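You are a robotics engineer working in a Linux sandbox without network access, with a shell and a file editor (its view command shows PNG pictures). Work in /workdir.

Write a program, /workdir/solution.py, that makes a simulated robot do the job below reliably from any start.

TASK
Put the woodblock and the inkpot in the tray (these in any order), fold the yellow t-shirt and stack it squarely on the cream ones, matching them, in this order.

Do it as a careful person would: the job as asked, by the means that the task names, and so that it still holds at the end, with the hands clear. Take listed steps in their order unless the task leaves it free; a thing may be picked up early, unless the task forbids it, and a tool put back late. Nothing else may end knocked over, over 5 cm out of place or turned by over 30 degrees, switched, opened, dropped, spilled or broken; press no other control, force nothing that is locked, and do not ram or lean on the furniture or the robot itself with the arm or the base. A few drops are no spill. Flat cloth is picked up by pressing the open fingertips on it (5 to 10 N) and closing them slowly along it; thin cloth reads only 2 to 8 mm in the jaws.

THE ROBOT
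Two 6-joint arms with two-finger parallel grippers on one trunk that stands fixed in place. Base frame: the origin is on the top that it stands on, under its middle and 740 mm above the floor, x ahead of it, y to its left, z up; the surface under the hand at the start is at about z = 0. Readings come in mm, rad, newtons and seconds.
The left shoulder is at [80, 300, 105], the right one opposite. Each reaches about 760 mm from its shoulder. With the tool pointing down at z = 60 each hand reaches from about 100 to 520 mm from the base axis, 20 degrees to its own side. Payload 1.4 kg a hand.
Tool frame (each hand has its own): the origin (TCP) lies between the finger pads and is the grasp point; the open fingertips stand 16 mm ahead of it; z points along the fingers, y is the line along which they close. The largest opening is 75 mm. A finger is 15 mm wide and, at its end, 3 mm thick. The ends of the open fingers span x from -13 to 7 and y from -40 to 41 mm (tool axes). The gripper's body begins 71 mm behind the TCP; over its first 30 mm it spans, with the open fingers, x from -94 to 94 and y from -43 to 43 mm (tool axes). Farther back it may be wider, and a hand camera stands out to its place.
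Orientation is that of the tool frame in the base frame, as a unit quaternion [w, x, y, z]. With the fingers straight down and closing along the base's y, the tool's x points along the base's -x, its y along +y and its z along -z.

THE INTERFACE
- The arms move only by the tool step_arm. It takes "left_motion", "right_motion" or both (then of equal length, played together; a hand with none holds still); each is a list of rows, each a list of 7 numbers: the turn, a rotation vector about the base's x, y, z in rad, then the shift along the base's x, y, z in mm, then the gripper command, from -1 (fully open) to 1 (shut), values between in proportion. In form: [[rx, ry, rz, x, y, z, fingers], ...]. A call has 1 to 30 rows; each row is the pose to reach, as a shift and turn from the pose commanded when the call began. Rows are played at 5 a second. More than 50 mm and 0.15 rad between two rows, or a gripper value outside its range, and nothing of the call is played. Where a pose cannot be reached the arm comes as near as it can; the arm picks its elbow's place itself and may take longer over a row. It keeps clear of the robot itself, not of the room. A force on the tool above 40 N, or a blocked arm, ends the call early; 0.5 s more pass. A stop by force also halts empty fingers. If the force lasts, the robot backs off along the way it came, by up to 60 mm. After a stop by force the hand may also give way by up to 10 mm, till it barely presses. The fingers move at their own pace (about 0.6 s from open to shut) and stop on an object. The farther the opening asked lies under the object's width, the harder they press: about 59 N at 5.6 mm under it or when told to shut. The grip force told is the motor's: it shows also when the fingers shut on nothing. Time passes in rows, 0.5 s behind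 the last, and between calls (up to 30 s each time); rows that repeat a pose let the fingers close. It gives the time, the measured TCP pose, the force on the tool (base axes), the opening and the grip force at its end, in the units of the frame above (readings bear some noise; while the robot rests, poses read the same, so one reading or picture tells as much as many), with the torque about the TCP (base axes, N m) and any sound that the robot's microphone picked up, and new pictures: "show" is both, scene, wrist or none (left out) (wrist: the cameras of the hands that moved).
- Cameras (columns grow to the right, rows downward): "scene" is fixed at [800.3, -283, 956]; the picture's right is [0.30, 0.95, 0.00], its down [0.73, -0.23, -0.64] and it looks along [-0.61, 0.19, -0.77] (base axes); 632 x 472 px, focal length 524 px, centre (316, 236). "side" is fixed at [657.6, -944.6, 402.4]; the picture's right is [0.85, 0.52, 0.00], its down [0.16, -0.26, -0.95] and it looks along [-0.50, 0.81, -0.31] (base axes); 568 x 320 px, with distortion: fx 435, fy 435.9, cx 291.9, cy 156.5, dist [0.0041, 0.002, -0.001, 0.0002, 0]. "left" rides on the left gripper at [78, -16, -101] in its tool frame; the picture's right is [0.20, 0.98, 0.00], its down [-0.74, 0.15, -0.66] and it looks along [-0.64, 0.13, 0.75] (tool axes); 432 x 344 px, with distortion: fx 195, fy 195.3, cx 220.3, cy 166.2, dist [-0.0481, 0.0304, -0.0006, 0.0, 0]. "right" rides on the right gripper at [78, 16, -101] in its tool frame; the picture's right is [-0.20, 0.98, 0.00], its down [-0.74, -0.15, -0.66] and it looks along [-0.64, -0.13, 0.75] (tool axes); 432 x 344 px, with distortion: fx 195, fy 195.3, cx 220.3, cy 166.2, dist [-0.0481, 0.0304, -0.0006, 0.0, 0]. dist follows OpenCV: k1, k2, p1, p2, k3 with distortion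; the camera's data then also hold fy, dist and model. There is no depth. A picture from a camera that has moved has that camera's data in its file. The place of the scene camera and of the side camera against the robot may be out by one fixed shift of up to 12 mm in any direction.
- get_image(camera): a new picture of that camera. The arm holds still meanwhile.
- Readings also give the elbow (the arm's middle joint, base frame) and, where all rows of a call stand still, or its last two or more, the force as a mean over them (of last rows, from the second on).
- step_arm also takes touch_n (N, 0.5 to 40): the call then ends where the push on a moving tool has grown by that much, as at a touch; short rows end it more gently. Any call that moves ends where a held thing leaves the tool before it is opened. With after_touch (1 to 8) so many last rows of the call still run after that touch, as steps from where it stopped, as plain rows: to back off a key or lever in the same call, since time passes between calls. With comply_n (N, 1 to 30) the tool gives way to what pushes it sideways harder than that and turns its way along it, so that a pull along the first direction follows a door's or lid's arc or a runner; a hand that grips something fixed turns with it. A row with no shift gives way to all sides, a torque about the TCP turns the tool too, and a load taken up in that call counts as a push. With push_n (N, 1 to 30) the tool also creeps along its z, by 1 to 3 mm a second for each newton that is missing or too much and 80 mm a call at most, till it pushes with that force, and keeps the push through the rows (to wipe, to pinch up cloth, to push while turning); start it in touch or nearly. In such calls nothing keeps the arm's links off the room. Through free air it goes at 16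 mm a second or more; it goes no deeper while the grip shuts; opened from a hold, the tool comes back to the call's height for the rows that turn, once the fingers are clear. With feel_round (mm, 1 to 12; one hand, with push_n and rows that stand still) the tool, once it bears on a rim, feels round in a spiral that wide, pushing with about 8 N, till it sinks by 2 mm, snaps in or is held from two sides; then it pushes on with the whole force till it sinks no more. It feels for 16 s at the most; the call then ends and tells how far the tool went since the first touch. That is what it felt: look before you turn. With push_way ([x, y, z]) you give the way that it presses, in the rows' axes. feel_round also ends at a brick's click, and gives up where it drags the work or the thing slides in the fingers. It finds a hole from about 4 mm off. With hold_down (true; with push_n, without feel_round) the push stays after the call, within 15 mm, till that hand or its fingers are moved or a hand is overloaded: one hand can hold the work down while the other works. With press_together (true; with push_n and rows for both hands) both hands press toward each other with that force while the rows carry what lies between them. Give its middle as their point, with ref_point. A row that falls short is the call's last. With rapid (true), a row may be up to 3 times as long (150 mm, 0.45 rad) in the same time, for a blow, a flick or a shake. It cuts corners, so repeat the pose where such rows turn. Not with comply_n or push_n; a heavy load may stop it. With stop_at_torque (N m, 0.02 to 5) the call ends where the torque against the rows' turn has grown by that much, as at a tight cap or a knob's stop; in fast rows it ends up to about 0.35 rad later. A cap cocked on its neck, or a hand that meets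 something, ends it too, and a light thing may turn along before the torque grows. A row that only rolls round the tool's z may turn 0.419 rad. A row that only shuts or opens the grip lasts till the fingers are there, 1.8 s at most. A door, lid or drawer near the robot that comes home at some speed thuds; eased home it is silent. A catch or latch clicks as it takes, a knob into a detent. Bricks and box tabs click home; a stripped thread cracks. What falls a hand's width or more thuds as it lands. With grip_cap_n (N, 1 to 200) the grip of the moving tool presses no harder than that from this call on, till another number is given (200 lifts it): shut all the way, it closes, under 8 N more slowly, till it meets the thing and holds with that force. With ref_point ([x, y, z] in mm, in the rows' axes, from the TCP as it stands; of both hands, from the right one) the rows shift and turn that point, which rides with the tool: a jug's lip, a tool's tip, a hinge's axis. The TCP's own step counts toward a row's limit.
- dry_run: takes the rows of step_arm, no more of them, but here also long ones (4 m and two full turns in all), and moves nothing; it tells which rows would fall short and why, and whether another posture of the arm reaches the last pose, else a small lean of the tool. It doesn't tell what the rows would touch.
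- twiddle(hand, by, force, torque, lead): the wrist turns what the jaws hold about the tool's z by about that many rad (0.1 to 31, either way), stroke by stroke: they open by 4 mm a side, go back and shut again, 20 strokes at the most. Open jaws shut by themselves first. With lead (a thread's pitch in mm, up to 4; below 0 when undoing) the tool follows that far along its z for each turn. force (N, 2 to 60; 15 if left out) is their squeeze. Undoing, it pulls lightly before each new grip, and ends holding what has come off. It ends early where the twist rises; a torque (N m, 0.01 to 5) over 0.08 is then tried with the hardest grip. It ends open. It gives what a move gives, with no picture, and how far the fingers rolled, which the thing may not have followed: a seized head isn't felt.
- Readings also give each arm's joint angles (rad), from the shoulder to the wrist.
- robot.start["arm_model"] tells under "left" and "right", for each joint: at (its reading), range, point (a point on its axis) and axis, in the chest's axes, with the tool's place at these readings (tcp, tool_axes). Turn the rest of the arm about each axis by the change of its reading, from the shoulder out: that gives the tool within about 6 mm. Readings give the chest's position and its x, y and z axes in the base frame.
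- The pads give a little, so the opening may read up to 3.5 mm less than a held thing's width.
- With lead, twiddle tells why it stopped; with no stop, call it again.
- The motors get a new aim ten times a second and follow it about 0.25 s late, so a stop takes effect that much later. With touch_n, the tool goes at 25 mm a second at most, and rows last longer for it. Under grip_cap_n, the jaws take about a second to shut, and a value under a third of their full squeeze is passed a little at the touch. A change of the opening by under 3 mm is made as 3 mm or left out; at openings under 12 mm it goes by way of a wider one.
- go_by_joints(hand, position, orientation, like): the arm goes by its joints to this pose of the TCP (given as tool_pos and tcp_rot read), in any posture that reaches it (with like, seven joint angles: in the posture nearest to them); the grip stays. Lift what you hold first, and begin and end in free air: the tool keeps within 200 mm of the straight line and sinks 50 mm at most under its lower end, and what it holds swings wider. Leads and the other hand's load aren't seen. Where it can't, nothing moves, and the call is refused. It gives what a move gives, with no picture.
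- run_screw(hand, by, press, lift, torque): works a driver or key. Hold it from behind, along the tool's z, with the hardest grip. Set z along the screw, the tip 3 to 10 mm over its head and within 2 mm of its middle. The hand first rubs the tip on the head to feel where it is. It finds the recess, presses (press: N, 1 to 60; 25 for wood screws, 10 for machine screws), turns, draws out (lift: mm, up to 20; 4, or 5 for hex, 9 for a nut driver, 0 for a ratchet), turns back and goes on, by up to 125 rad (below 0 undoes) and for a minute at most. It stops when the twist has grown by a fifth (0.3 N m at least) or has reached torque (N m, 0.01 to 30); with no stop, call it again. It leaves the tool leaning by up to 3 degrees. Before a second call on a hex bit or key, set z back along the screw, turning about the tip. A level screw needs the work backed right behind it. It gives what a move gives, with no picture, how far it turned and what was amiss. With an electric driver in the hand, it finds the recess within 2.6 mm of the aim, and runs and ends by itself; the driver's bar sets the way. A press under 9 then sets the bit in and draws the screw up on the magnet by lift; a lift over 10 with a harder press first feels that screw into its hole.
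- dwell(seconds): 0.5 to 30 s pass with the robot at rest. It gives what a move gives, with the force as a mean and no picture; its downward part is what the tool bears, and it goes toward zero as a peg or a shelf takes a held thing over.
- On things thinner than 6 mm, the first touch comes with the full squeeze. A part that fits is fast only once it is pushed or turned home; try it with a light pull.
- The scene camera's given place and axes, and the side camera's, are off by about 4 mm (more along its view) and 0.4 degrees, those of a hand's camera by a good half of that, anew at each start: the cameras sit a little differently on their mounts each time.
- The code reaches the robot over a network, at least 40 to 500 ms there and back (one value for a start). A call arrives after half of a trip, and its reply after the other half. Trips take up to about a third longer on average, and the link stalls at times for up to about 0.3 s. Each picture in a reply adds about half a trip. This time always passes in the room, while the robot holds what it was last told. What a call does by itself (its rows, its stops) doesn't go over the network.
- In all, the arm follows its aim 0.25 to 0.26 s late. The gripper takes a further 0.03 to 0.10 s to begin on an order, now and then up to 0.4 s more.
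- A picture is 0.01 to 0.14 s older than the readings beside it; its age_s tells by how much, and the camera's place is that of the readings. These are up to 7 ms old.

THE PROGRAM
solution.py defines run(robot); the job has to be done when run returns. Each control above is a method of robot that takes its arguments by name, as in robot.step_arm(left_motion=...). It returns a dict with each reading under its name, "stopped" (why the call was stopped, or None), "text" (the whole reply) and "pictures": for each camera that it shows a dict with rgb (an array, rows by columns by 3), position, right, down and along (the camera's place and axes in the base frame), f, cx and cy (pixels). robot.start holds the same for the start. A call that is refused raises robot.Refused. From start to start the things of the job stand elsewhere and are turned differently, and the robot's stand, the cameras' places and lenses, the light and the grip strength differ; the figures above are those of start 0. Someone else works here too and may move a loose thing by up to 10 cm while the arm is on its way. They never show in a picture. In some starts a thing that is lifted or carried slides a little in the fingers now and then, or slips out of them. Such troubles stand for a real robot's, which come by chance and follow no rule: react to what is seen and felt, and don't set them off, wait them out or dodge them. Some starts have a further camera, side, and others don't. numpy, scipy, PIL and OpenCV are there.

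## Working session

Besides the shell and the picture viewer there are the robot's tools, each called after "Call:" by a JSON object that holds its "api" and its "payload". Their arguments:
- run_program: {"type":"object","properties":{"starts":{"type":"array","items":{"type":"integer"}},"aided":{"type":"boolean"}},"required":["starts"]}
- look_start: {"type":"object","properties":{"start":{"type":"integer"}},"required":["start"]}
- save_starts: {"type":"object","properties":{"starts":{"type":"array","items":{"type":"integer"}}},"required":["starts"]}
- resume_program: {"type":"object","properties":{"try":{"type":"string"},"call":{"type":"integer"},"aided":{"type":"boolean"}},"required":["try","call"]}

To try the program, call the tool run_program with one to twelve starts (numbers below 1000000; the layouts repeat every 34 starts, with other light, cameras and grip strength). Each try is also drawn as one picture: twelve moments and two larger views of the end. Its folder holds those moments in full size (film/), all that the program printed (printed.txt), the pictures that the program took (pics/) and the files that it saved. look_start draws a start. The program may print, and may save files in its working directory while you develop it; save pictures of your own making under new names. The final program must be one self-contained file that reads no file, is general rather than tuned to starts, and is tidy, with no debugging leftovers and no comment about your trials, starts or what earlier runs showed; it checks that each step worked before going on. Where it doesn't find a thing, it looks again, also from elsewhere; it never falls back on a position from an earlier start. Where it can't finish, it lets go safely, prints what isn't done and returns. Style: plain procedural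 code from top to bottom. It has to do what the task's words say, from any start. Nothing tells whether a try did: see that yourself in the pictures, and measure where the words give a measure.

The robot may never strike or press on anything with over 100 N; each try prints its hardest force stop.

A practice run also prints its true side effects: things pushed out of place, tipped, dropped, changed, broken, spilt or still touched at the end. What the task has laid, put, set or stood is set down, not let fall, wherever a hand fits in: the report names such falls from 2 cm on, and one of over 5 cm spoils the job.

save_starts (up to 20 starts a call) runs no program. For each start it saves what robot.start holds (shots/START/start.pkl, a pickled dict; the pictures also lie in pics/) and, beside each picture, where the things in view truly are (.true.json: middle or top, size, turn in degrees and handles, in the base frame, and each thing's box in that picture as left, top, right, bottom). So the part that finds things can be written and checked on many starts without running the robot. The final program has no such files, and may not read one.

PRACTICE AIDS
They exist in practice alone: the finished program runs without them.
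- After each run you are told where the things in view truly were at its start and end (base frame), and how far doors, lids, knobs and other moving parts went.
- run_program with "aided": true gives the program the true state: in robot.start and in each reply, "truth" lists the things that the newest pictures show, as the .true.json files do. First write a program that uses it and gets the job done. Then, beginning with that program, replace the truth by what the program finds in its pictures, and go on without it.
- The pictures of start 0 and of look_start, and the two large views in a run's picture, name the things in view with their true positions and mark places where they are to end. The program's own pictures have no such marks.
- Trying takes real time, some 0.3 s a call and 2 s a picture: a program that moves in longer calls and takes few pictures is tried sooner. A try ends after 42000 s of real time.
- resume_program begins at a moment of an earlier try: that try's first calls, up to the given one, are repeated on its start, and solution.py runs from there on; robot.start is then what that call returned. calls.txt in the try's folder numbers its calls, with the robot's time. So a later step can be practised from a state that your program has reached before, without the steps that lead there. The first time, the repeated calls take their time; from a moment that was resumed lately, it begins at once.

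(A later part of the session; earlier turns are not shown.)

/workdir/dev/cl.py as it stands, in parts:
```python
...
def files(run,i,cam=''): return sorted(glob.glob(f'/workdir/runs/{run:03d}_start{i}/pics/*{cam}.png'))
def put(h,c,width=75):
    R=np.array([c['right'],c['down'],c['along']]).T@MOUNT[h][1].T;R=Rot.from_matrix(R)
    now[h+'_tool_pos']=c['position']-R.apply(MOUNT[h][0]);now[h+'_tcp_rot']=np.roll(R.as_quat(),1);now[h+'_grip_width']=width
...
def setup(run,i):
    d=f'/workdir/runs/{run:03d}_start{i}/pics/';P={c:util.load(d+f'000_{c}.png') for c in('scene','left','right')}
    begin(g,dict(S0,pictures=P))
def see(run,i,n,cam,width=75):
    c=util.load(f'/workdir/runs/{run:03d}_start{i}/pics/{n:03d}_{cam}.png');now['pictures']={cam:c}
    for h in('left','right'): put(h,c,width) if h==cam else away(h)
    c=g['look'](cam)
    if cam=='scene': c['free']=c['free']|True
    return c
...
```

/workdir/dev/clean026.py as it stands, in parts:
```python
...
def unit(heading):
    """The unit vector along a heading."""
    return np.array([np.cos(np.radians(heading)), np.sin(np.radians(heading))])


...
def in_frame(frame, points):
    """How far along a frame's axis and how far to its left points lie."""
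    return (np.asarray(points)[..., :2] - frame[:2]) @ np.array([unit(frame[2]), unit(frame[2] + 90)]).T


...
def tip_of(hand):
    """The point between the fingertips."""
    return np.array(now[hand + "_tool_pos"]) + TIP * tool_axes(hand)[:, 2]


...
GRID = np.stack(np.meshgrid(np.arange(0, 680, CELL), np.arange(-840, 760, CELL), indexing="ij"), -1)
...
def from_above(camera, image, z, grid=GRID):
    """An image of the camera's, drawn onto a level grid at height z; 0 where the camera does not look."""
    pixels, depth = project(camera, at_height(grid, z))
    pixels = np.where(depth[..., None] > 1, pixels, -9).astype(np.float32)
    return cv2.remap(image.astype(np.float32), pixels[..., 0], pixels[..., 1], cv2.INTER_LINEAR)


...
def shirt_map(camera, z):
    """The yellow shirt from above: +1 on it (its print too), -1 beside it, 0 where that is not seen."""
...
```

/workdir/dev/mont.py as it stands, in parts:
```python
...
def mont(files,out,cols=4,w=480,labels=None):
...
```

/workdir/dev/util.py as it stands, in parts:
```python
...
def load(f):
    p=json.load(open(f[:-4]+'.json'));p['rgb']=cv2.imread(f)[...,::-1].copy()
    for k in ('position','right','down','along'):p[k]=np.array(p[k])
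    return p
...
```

View /workdir/pics/m26a.png

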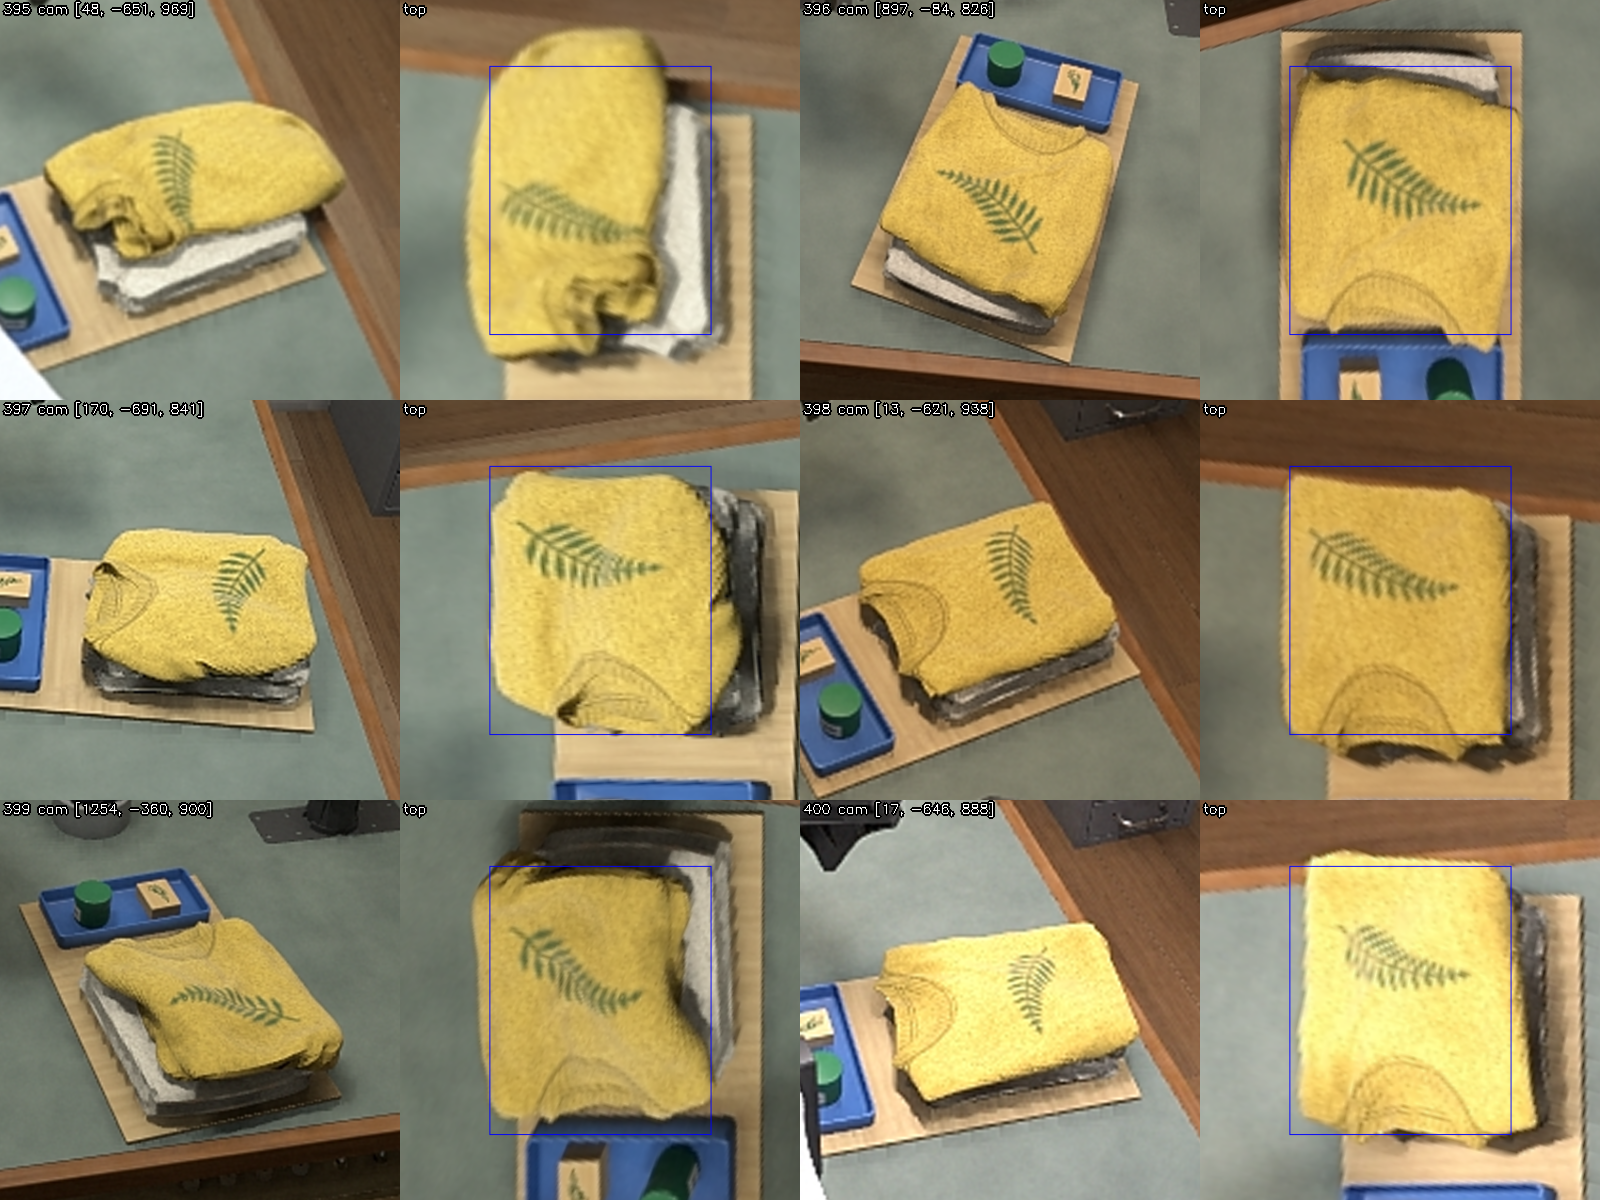

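View /workdir/pics/m26b.png

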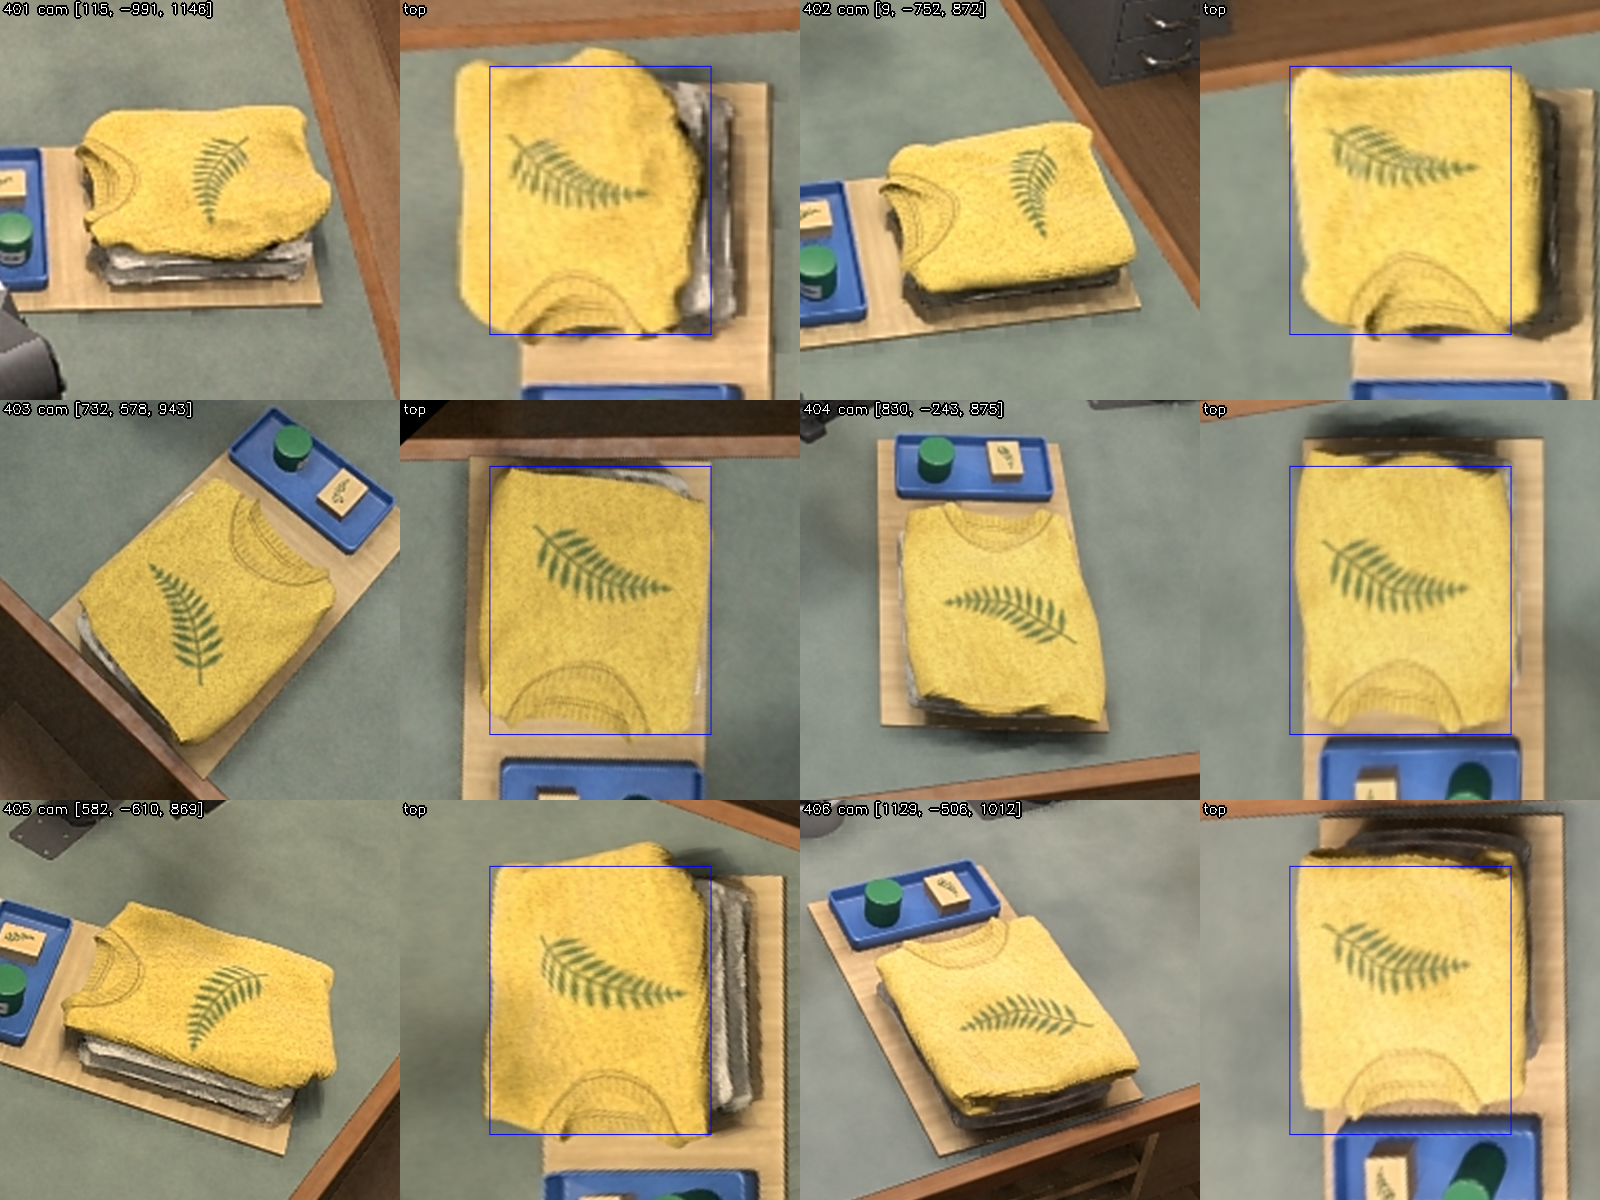

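```bash
cd /workdir/dev; cat t64.py; cat t63.py; cat cl.py | head -30; ls ../runs/026_start399 ../runs/026_start399/film; ls ../runs/026_start399/pics | tail -12; ls ../runs/026_start401/pics | tail -8
```

```text
"""clean runs: wrist pictures with the hands' places"""
from cl import *
run=int(sys.argv[1])
for i in map(int,sys.argv[2:]):
    setup(run,i);out=[];F=files(run,i);names=[f.split('/')[-1][:-4] for f in F]
    for f,nm in zip(F,names):
        n,cam=int(nm[:3]),nm[4:]
        if n<18 or cam=='side': continue
        if cam=='scene': out.append('%ds'%n)
        else: put(cam,util.load(f));out.append('%d%s(%d,%d,%d)'%(n,cam[0].upper(),*tip_of(cam)))
    print(i,' '.join(out))
"""all pictures of a clean run from number n on: scene ones cropped round a point"""
from cl import *
run,i,n0,n1=map(int,sys.argv[1:5]);P=np.array(eval(sys.argv[5]),float);mm=float(sys.argv[6]);ims=[];labs=[]
for f in files(run,i):
    n=int(f.split('/')[-1][:3])
    if n0<=n<=n1:
        c=util.load(f);cam=f.split('_')[-1][:-4]
        ims.append(util.crop(c,P,mm,400)[40:360] if cam=='scene' else c['rgb'][...,::-1].copy());labs.append(f.split('/')[-1][:-4])
mont(ims,'/workdir/pics/m.png',4,400,labs)
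"""the program's eyes on the pictures of a clean run (no log): hands are placed by their cameras"""
import sys;sys.path.insert(0,'/workdir/dev')
from ctx import *
from scipy.spatial.transform import Rotation as Rot
np.set_printoptions(precision=1,suppress=True,linewidth=200,legacy='1.25')
g=parts('a','b','c','d','e');now=g['now']
S0=util.start(0);MOUNT={}
for h in('left','right'):
    R=Rot.from_quat(np.roll(S0[h+'_tcp_rot'],-1)).as_matrix();c=S0['pictures'][h]
    MOUNT[h]=(R.T@(c['position']-S0[h+'_tool_pos']),R.T@np.array([c['right'],c['down'],c['along']]).T)
def files(run,i,cam=''): return sorted(glob.glob(f'/workdir/runs/{run:03d}_start{i}/pics/*{cam}.png'))
def put(h,c,width=75):
    R=np.array([c['right'],c['down'],c['along']]).T@MOUNT[h][1].T;R=Rot.from_matrix(R)
    now[h+'_tool_pos']=c['position']-R.apply(MOUNT[h][0]);now[h+'_tcp_rot']=np.roll(R.as_quat(),1);now[h+'_grip_width']=width
def away(h):
    now[h+'_tool_pos']=g['BASE'][h]+[-50,250*(1 if h=='left' else -1),170];now[h+'_tcp_rot']=np.roll(Rot.from_matrix(g['attitude'](100*(1 if h=='left' else -1),10,0)).as_quat(),1)
def setup(run,i):
    d=f'/workdir/runs/{run:03d}_start{i}/pics/';P={c:util.load(d+f'000_{c}.png') for c in('scene','left','right')}
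    begin(g,dict(S0,pictures=P))
def see(run,i,n,cam,width=75):
    c=util.load(f'/workdir/runs/{run:03d}_start{i}/pics/{n:03d}_{cam}.png');now['pictures']={cam:c}
    for h in('left','right'): put(h,c,width) if h==cam else away(h)
    c=g['look'](cam)
    if cam=='scene': c['free']=c['free']|True
    return c
def mark(c,P,im,col):
    u=g['project'](c,np.array(P,float))[0];cv2.circle(im,tuple(np.round(u).astype(int).tolist()),3,col,-1)
globals().update({k:v for k,v in g.items() if k[0]!='_' and k not in('np','cv2')})
../runs/026_start399:
calls.txt
film
film.png
pics
printed.txt
solution.py

../runs/026_start399/film:
00_0s.png
01_7s.png
02_24s.png
03_32s.png
04_40s.png
05_53s.png
06_68s.png
07_79s.png
08_94s.png
09_107s.png
10_128s.png
11_129s.png
050_right.json
050_right.png
061_left.json
061_left.png
061_right.json
061_right.png
066_left.json
066_left.png
066_right.json
066_right.png
069_scene.json
069_scene.png
065_right.json
065_right.png
069_left.json
069_left.png
069_right.json
069_right.png
072_scene.json
072_scene.png
```

View /workdir/runs/026_start399/film.png

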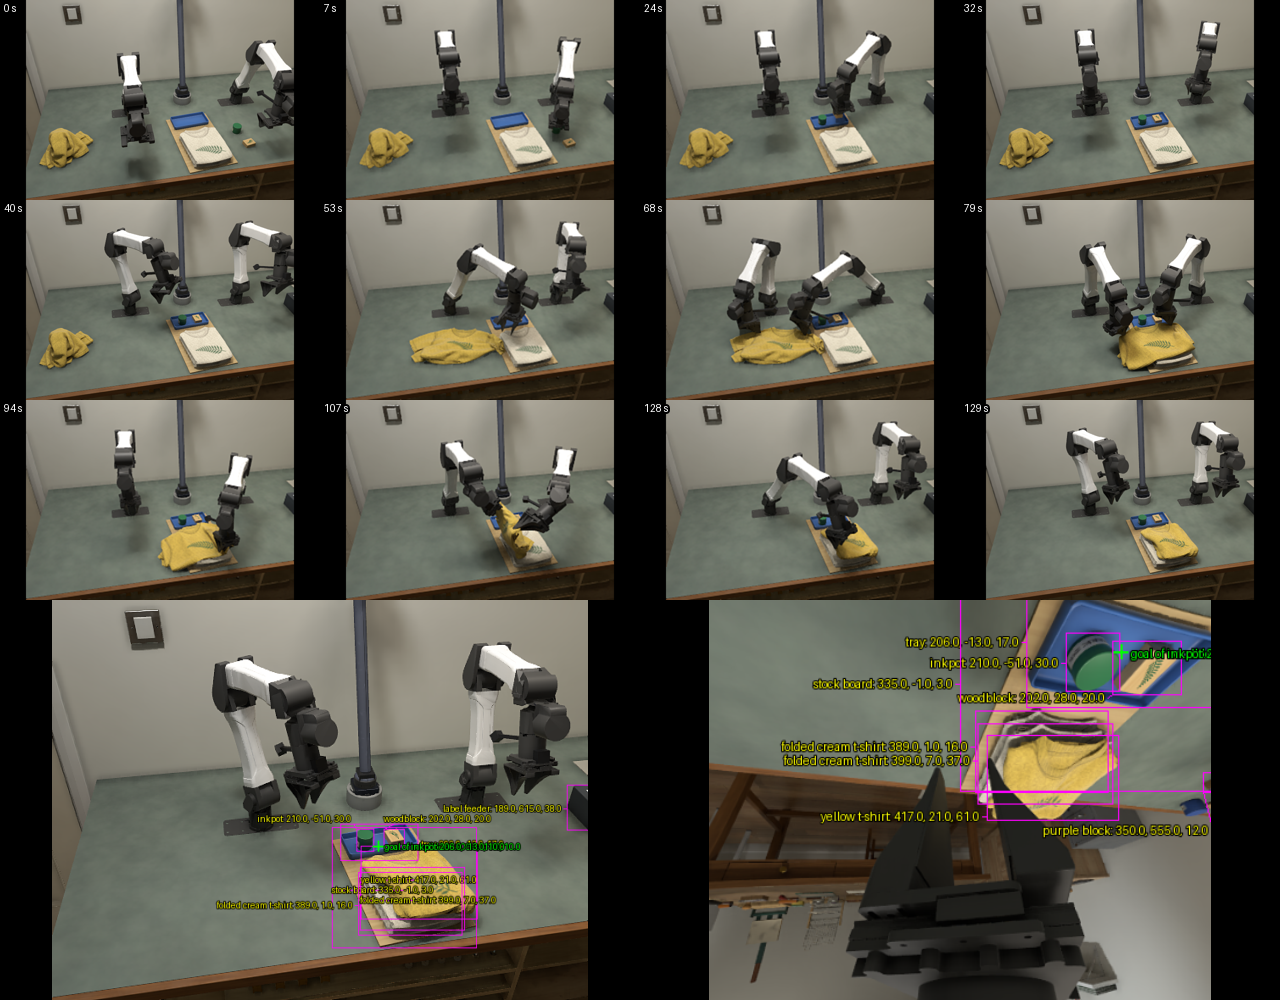

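View /workdir/runs/026_start401/film.png

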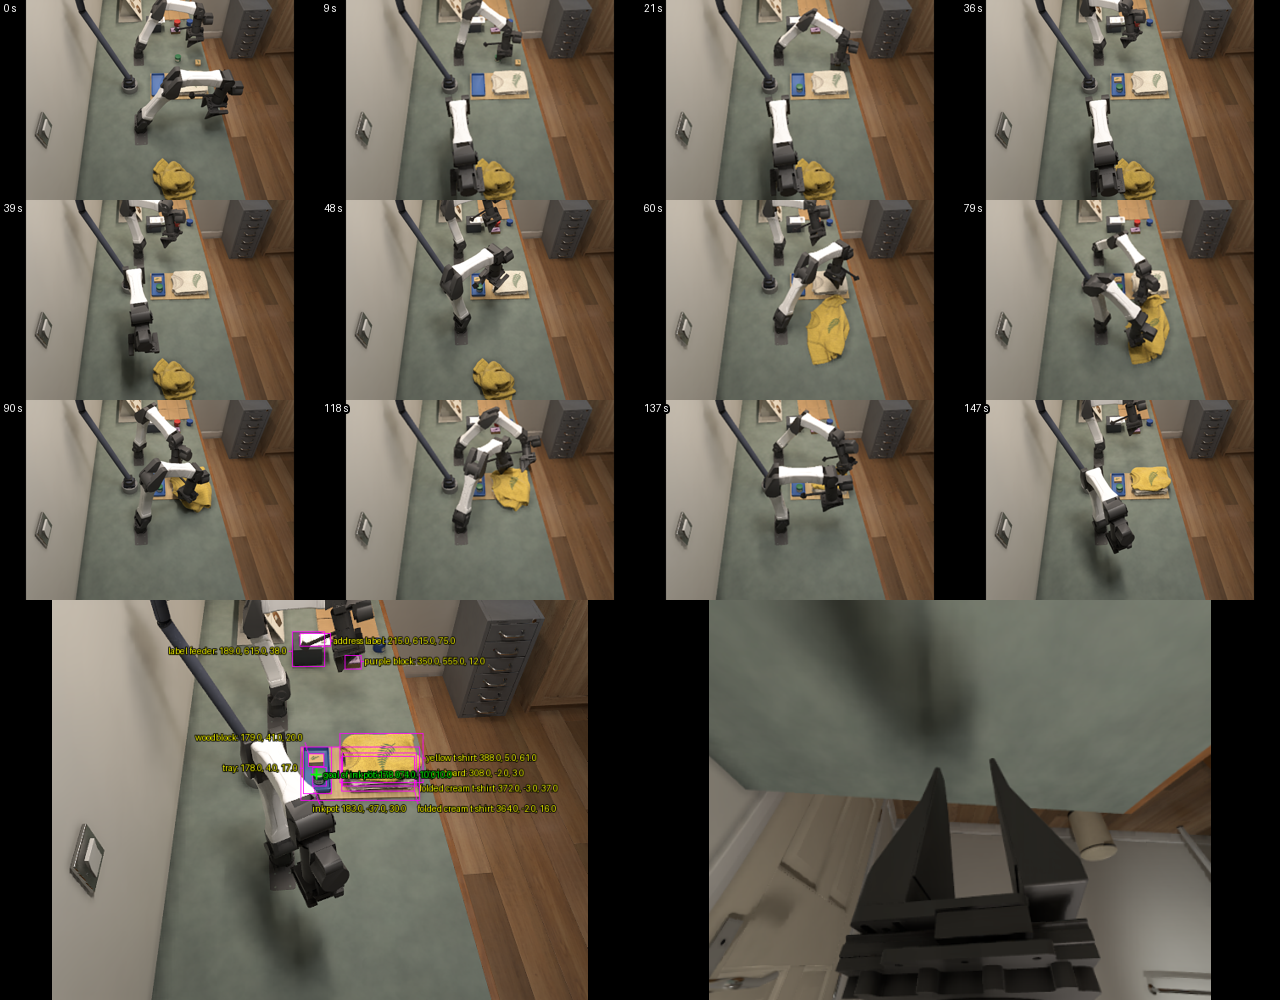

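```bash
cd /workdir/dev; cat > t80.py <<'E'
"""outline of the final packet in the true pile's frame; the scene camera's error is taken out by the tray's true place"""
from cl import *
run=int(sys.argv[1]);END=eval(open('/workdir/dev/ends.txt').read())
for i in map(int,sys.argv[2:]):
    setup(run,i);P=np.array(END[i],float);n=int(files(run,i,'scene')[-1].split('/')[-1][:3]);c=see(run,i,n,'scene')
    sh=np.minimum(shirt_map(c,52),shirt_map(c,72));pts=in_frame(P,GRID[sh>0]);pts=pts[(abs(pts)<220).all(1)]
    lo,hi=np.percentile(pts,[0.1,99.9],axis=0)
    rows=[pts[abs(pts[:,0]-a)<4][:,1] for a in(-85,-45,0,45,85)]
    cols=[pts[abs(pts[:,1]-a)<4][:,0] for a in(-65,0,65)]
    r=cv2.minAreaRect(pts.astype(np.float32))
    print(i,'along',lo[0].round(),hi[0].round(),'across',lo[1].round(),hi[1].round(),'| right',[int(x.min()) if len(x) else None for x in rows],'left',[int(x.max()) if len(x) else None for x in rows],'far',[int(x.max()) if len(x) else None for x in cols],'rect',np.round(r[1]),round((r[2]+45)%90-45),'fill',round(cv2.contourArea(cv2.convexHull(pts.astype(np.float32)))/np.prod(r[1]),2))
E
python3 t80.py 26 395 396 397 398 399 400 401 402 403 404 405 406; grep -n "PILE_LENGTH, \|PILE_TOP" ../src/*.py | head -3; python3 t64.py 26 395 399 401
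```

```text
395 along -131.0 133.0 across -53.0 99.0 | right [-42, -40, -41, -48, -52] left [98, 100, 97, 91, 80] far [None, 133, 110] rect [147. 275.] -4 fill 0.87
396 along -109.0 101.0 across -97.0 96.0 | right [-81, -89, -93, -96, -67] left [88, 95, 96, 93, 85] far [85, 99, 101] rect [194. 202.] -7 fill 0.93
397 along -112.0 100.0 across -115.0 72.0 | right [-93, -116, -106, -100, -82] left [60, 71, 69, 70, 63] far [100, 97, 84] rect [190. 215.] 0 fill 0.86
398 along -130.0 94.0 across -91.0 86.0 | right [-83, -86, -90, -90, -73] left [85, 86, 82, 84, 81] far [85, 90, 95] rect [180. 222.] -3 fill 0.95
399 along -83.0 117.0 across -88.0 95.0 | right [30, -85, -63, -65, -68] left [74, 85, 89, 91, 95] far [95, 107, 119] rect [207. 179.] 3 fill 0.89
400 along -120.0 119.0 across -110.0 69.0 | right [-109, -106, -100, -92, -91] left [70, 68, 62, 62, 61] far [111, 117, 106] rect [183. 239.] -2 fill 0.89
401 along -113.0 121.0 across -80.0 106.0 | right [-61, -69, -78, -76, -54] left [100, 102, 99, 105, 105] far [69, 120, 108] rect [240. 187.] 1 fill 0.88
402 along -110.0 103.0 across -117.0 76.0 | right [-113, -115, -116, -115, -111] left [62, 63, 70, 73, 74] far [101, 98, 101] rect [215. 195.] 0 fill 0.93
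403 along -109.0 112.0 across -87.0 102.0 | right [-74, -77, -83, -88, -83] left [99, 102, 101, 97, 92] far [92, 102, 111] rect [186. 214.] -7 fill 0.94
404 along -97.0 124.0 across -95.0 83.0 | right [-91, -94, -94, -94, -88] left [69, 75, 79, 83, 82] far [106, 120, 126] rect [227. 178.] 0 fill 0.92
405 along -117.0 127.0 across -86.0 83.0 | right [-85, -85, -86, -84, -81] left [82, 82, 75, 77, 74] far [113, 118, 112] rect [250. 171.] 1 fill 0.89
406 along -81.0 122.0 across -105.0 76.0 | right [21, -100, -104, -103, -99] left [33, 73, 72, 74, 76] far [119, 122, 122] rect [208. 181.] 1 fill 0.96
../src/b_eyes.py:10:PILE_TOP, PILE_LENGTH, PILE_WIDTH, BOARD_WIDTH, TRAY_FLOOR = 48.0, 229.0, 189.0, 220.0, 10.0
../src/b_eyes.py:14:          "pile": (PILE_OUTLINE, PILE_TOP, PILE_TOP),
../src/b_eyes.py:15:          "pile's corner": (PILE_OUTLINE, 10.0, PILE_TOP),
395 18L(139,0,58) 21L(138,-3,59) 23s 24s 25s 26s 27s 28L(392,91,65) 29L(291,364,169) 29R(250,76,67) 31s 32R(100,-475,37) 39s 40L(330,-141,31) 40R(192,-333,38) 50s 53s 54L(420,54,80) 58L(422,49,60) 58R(287,49,91) 79L(275,60,119) 79R(295,-297,166) 83s
399 19s 20s 21s 22L(484,76,60) 23L(289,354,174) 23R(340,61,68) 24s 25R(228,-507,34) 32s 33L(250,-141,38) 33R(202,-375,39) 43s 45s 46L(447,66,86) 46R(290,-302,165) 50L(476,50,56) 50R(338,50,88) 61L(334,69,121) 61R(290,-304,176) 66L(293,299,168) 66R(483,-44,110) 69s
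401 18L(176,32,59) 20s 21s 22s 23s 24s 25L(449,78,65) 26L(290,368,171) 26R(308,80,62) 28s 29R(159,-507,36) 36s 37L(290,-162,29) 37R(211,-384,36) 47s 49s 50L(458,42,84) 54L(457,42,58) 54R(323,85,87) 65L(317,67,120) 65R(290,-298,166) 69L(292,294,162) 69R(448,-66,110) 72s
```

View /workdir/runs/026_start395/film.png

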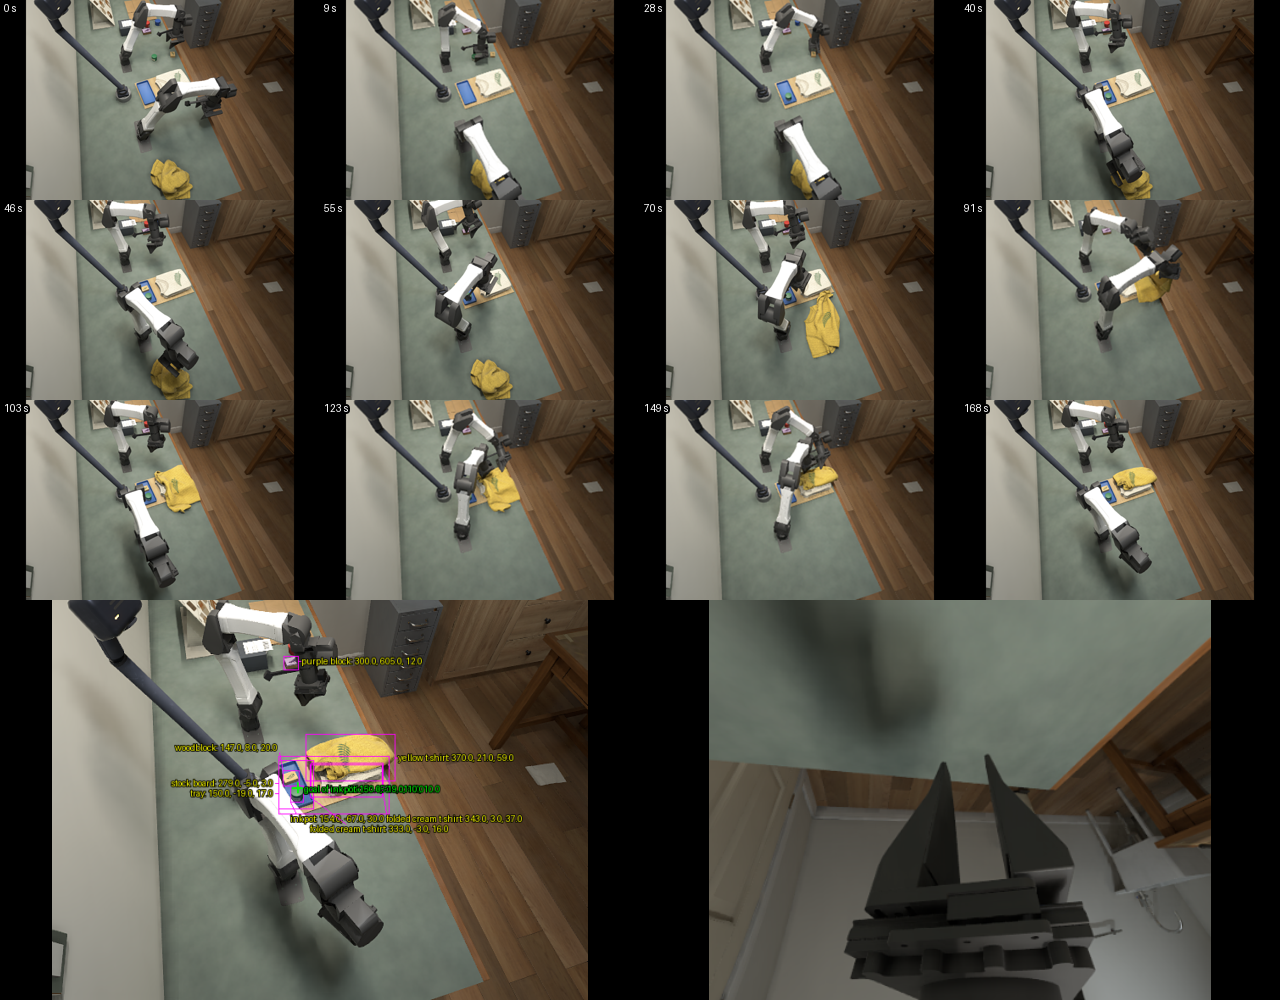

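```bash
cd /workdir/dev; python3 t63.py 26 395 39 58 "[300,-130,20]" 700; cat ../runs/026_start395/calls.txt | sed -n 28,65p | cut -c1-150
```

```text
28 61.4 s step_arm
29 66.1 s step_arm
30 67.8 s step_arm
31 70.0 s step_arm
32 73.6 s step_arm
33 75.3 s step_arm
34 82.7 s step_arm
35 87.3 s step_arm
36 90.7 s step_arm
37 93.1 s step_arm
38 94.2 s step_arm
39 94.3 s get_image
40 101.2 s step_arm
41 103.0 s step_arm
42 105.1 s step_arm
43 106.7 s step_arm
44 114.4 s step_arm
45 117.3 s step_arm
46 118.8 s step_arm
47 119.7 s step_arm
48 122.9 s step_arm
49 125.2 s step_arm
50 126.3 s step_arm
51 127.1 s step_arm
52 129.8 s step_arm
53 131.6 s step_arm
54 132.7 s step_arm
55 133.6 s step_arm
56 141.4 s step_arm
57 145.0 s step_arm
58 147.2 s step_arm
59 149.1 s step_arm
60 150.2 s step_arm
61 151.6 s step_arm
62 153.9 s step_arm
63 161.0 s step_arm
64 165.3 s step_arm
65 167.4 s step_arm
```

View /workdir/pics/m.png

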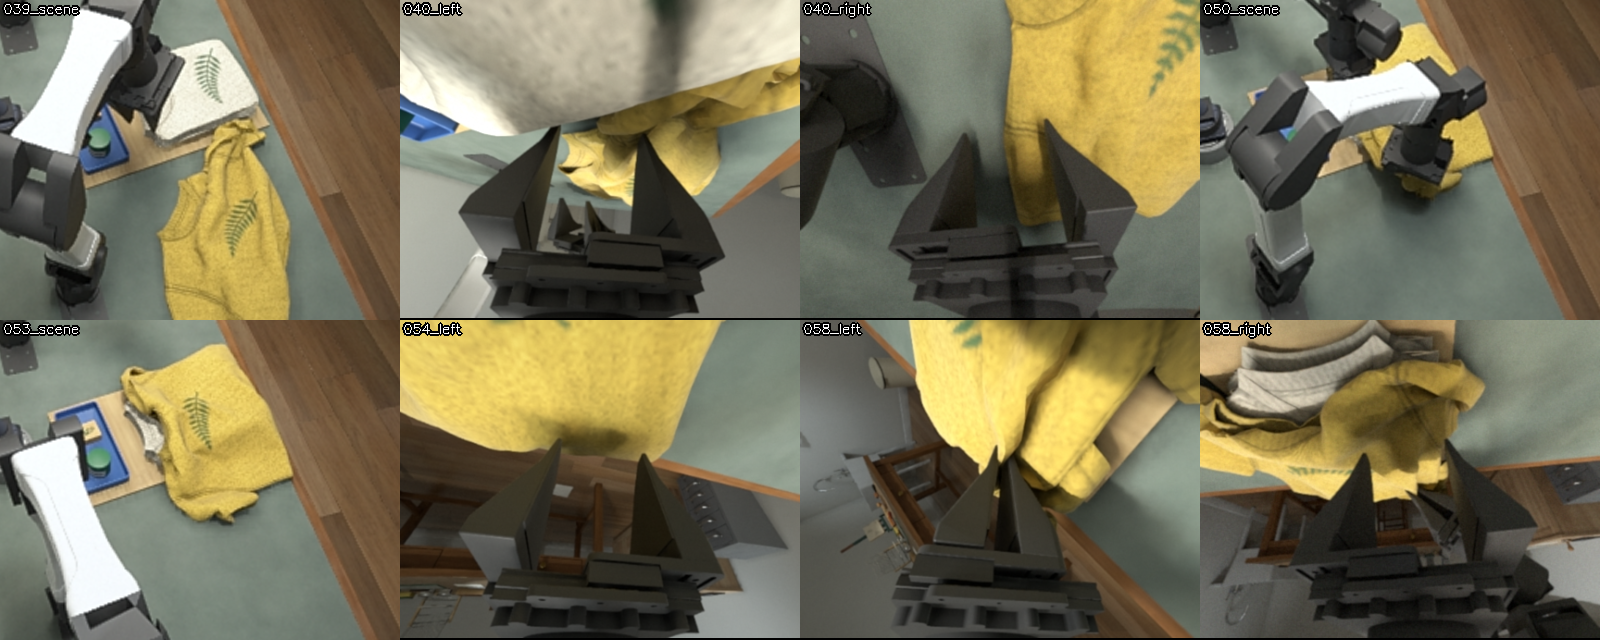

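```bash
cd /workdir/dev; cat > t81.py <<'E'
"""halved states of clean runs from above, in the pile's frame (scene picture before the left hand's look at the side)"""
from cl import *
run=int(sys.argv[1]);END=eval(open('/workdir/dev/ends.txt').read());ims=[];labs=[]
for i in map(int,sys.argv[2:]):
    setup(run,i);P=np.array(END[i],float);F=files(run,i);names=[f.split('/')[-1][:-4] for f in F]
    both=[k for k,nm in enumerate(names) if nm.endswith('right') and int(nm[:3])>24]
    sc=[f for f in F if f.endswith('scene.png')]
    # the pair of scene pictures round the release
    ns=[int(f.split('/')[-1][:3]) for f in sc]
    pair=[k for k in range(len(ns)-1) if ns[k]>38 and 1<ns[k+1]-ns[k]<=4]
    k=pair[0]+1 if pair else len(ns)-2
    c=util.load(sc[k])
    s=np.arange(-220,220,1.1);G=np.stack(np.meshgrid(-s,-s,indexing='ij'),-1);G=P[:2]+G[...,:1]*unit(P[2])+(G[...,1:]-50)*unit(P[2]+90)
    im=from_above(c,c['rgb'][...,::-1],56,G).astype(np.uint8)
    q=lambda a,b:(int((170-b)/1.1),int((220-a)/1.1))
    cv2.rectangle(im,q(114,94),q(-114,-94),(255,0,0),1);ims.append(im);labs.append('%d #%d of %s'%(i,ns[k],[n for n in ns if n>38]))
mont(ims,'/workdir/pics/m.png',4,400,labs)
E
python3 t81.py 26 395 396 397 398 399 400 401 402 403 404 405 406
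```

```text
(no output)
```

View /workdir/pics/m.png

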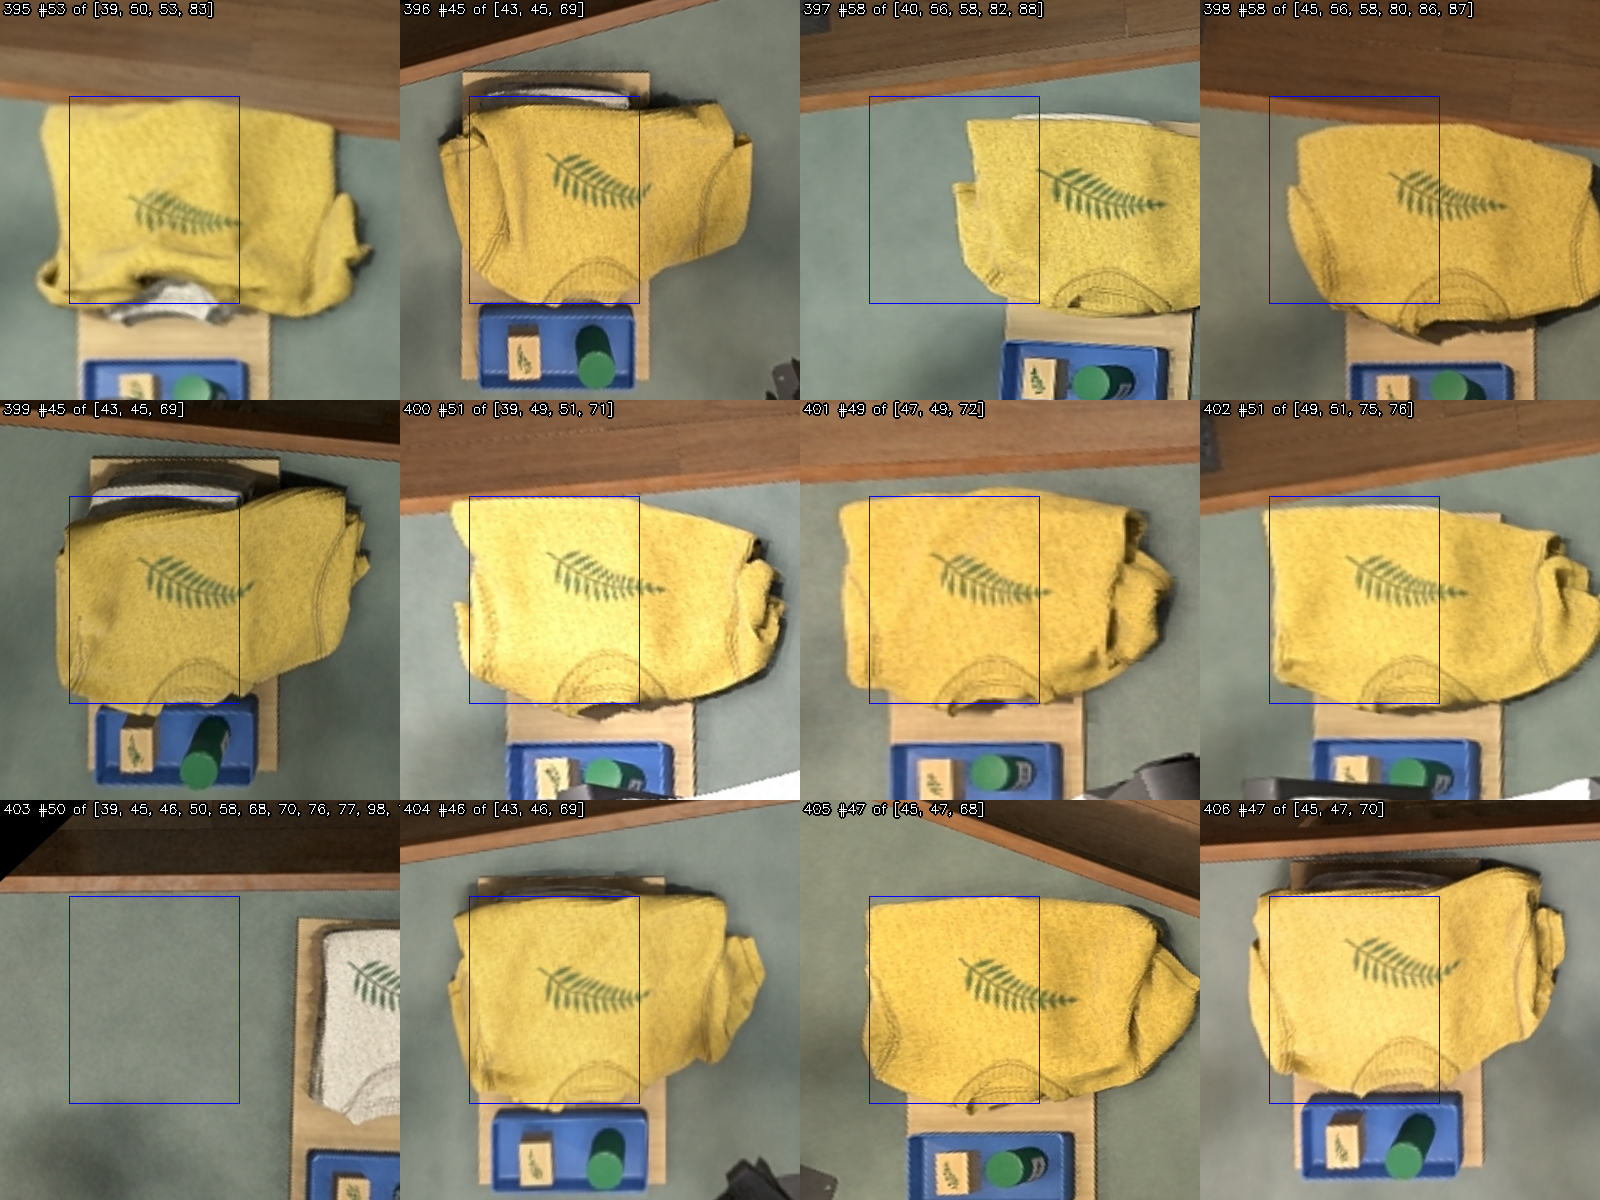

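```bash
cd /workdir/dev; sed -n '/^def find_collar/,/^def /p' ../src/*.py | head -50; grep -n "EDGE_ACROSS" ../src/*.py | head -3; cat > t82.py <<'E'
"""dragged-out states of clean runs from above, with the hands' hover places"""
from cl import *
ims=[];labs=[]
for a in sys.argv[1:]:
    run,i=map(int,a.split(':'))
    setup(run,i);F=files(run,i);names=[f.split('/')[-1][:-4] for f in F]
    k=[n for n in sorted({int(x[:3]) for x in names}) if n>24 and '%03d_left'%n in names and '%03d_right'%n in names]
    for n in k:
        T={}
        for h in('left','right'):
            put(h,util.load(F[names.index('%03d_%s'%(n,h))]));T[h]=tip_of(h).copy()
        if T['left'][2]<65 and T['right'][2]<50: break
    m=max(int(x[:3]) for x in names if x.endswith('scene') and int(x[:3])<n)
    c=see(run,i,m,'scene');mid=(T['left']+T['right'])[:2]/2
    s=np.arange(-240,240,1.2);G=np.stack(np.meshgrid(-s,-s,indexing='ij'),-1)+mid+[50,0]
    im=from_above(c,c['rgb'][...,::-1],4,G).astype(np.uint8)
    q=lambda p:(int((240-(p[1]-mid[1]))/1.2),int((240-(p[0]-mid[0]-50))/1.2))
    for h in T: cv2.circle(im,q(T[h]),4,(0,0,255),-1)
    ims.append(im);labs.append('%d L%s R%s'%(i,T['left'].round().astype(int).tolist(),T['right'].round().astype(int).tolist()))
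mont(ims,'/workdir/pics/m.png',4,400,labs)
E
python3 t82.py 26:395 26:396 26:397 26:398 26:399 26:400 26:401 26:402 26:404 26:405 26:406 24:380
```

```text
def find_collar(shirt, guess, doubt, span, buried):
    """The misfit and the frame of the shirt's upper edge (between the neck's points, down the body) near a guess.

    span is the stretch of that edge to look at; buried is the misfit of a piece that has more cloth beyond it.
    """
    across = np.linspace(*span, 45)
    line = np.stack([np.interp(abs(across), EDGE_ACROSS, EDGE_BELOW), across], -1)
    weights = np.interp(abs(across), [70, 132], [1, 0.5])
    # The back of the neck may lie lower than it does on a flat shirt.
    leeway = np.interp(abs(across), [20, 50], [0.3, 1])
    distance = distance_to_edge(shirt)

    def misfit(frames):
        """The mean distance from the line in each of these frames to the edge that is seen."""
        along = unit(frames[:, 2]).T[:, None]
        points = frames[:, None, :2] + line[:, :1] * along + line[:, 1:] * along[..., ::-1] * [-1, 1]
        beyond, outside = read_map(shirt, points - 9 * along), read_map(distance, points)
        errors = np.where(abs(beyond) < 0.05, 3, np.minimum(np.maximum(-outside, outside * leeway), 9))
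        return np.where(beyond > 0.5, buried, errors) @ weights / weights.sum()

    steps = np.stack(np.meshgrid(*[np.linspace(-1, 1, 25)] * 3), -1).reshape(-1, 3)
    frames = guess + steps * doubt
    for spread in (0.12, 0.02):
        costs = misfit(frames) + 0.6 * (((frames - guess) / doubt) ** 2).sum(1)
        frames = frames[costs.argmin()] + steps[::7] * spread * doubt
    return misfit(frames).min(), frames[misfit(frames).argmin()]


def edge_along(shirt, start, heading, length):
../src/b_eyes.py:19:EDGE_ACROSS, EDGE_BELOW = [0, 25, 40, 54, 67, 100, 140], [13, 12, 8, 0, 10, 29, 45]
../src/b_eyes.py:226:    line = np.stack([np.interp(abs(across), EDGE_ACROSS, EDGE_BELOW), across], -1)
../src/e_shirt.py:93:    return placed(collar, np.interp(abs(across), EDGE_ACROSS, EDGE_BELOW), across) + INSET * unit(inward), inward
```

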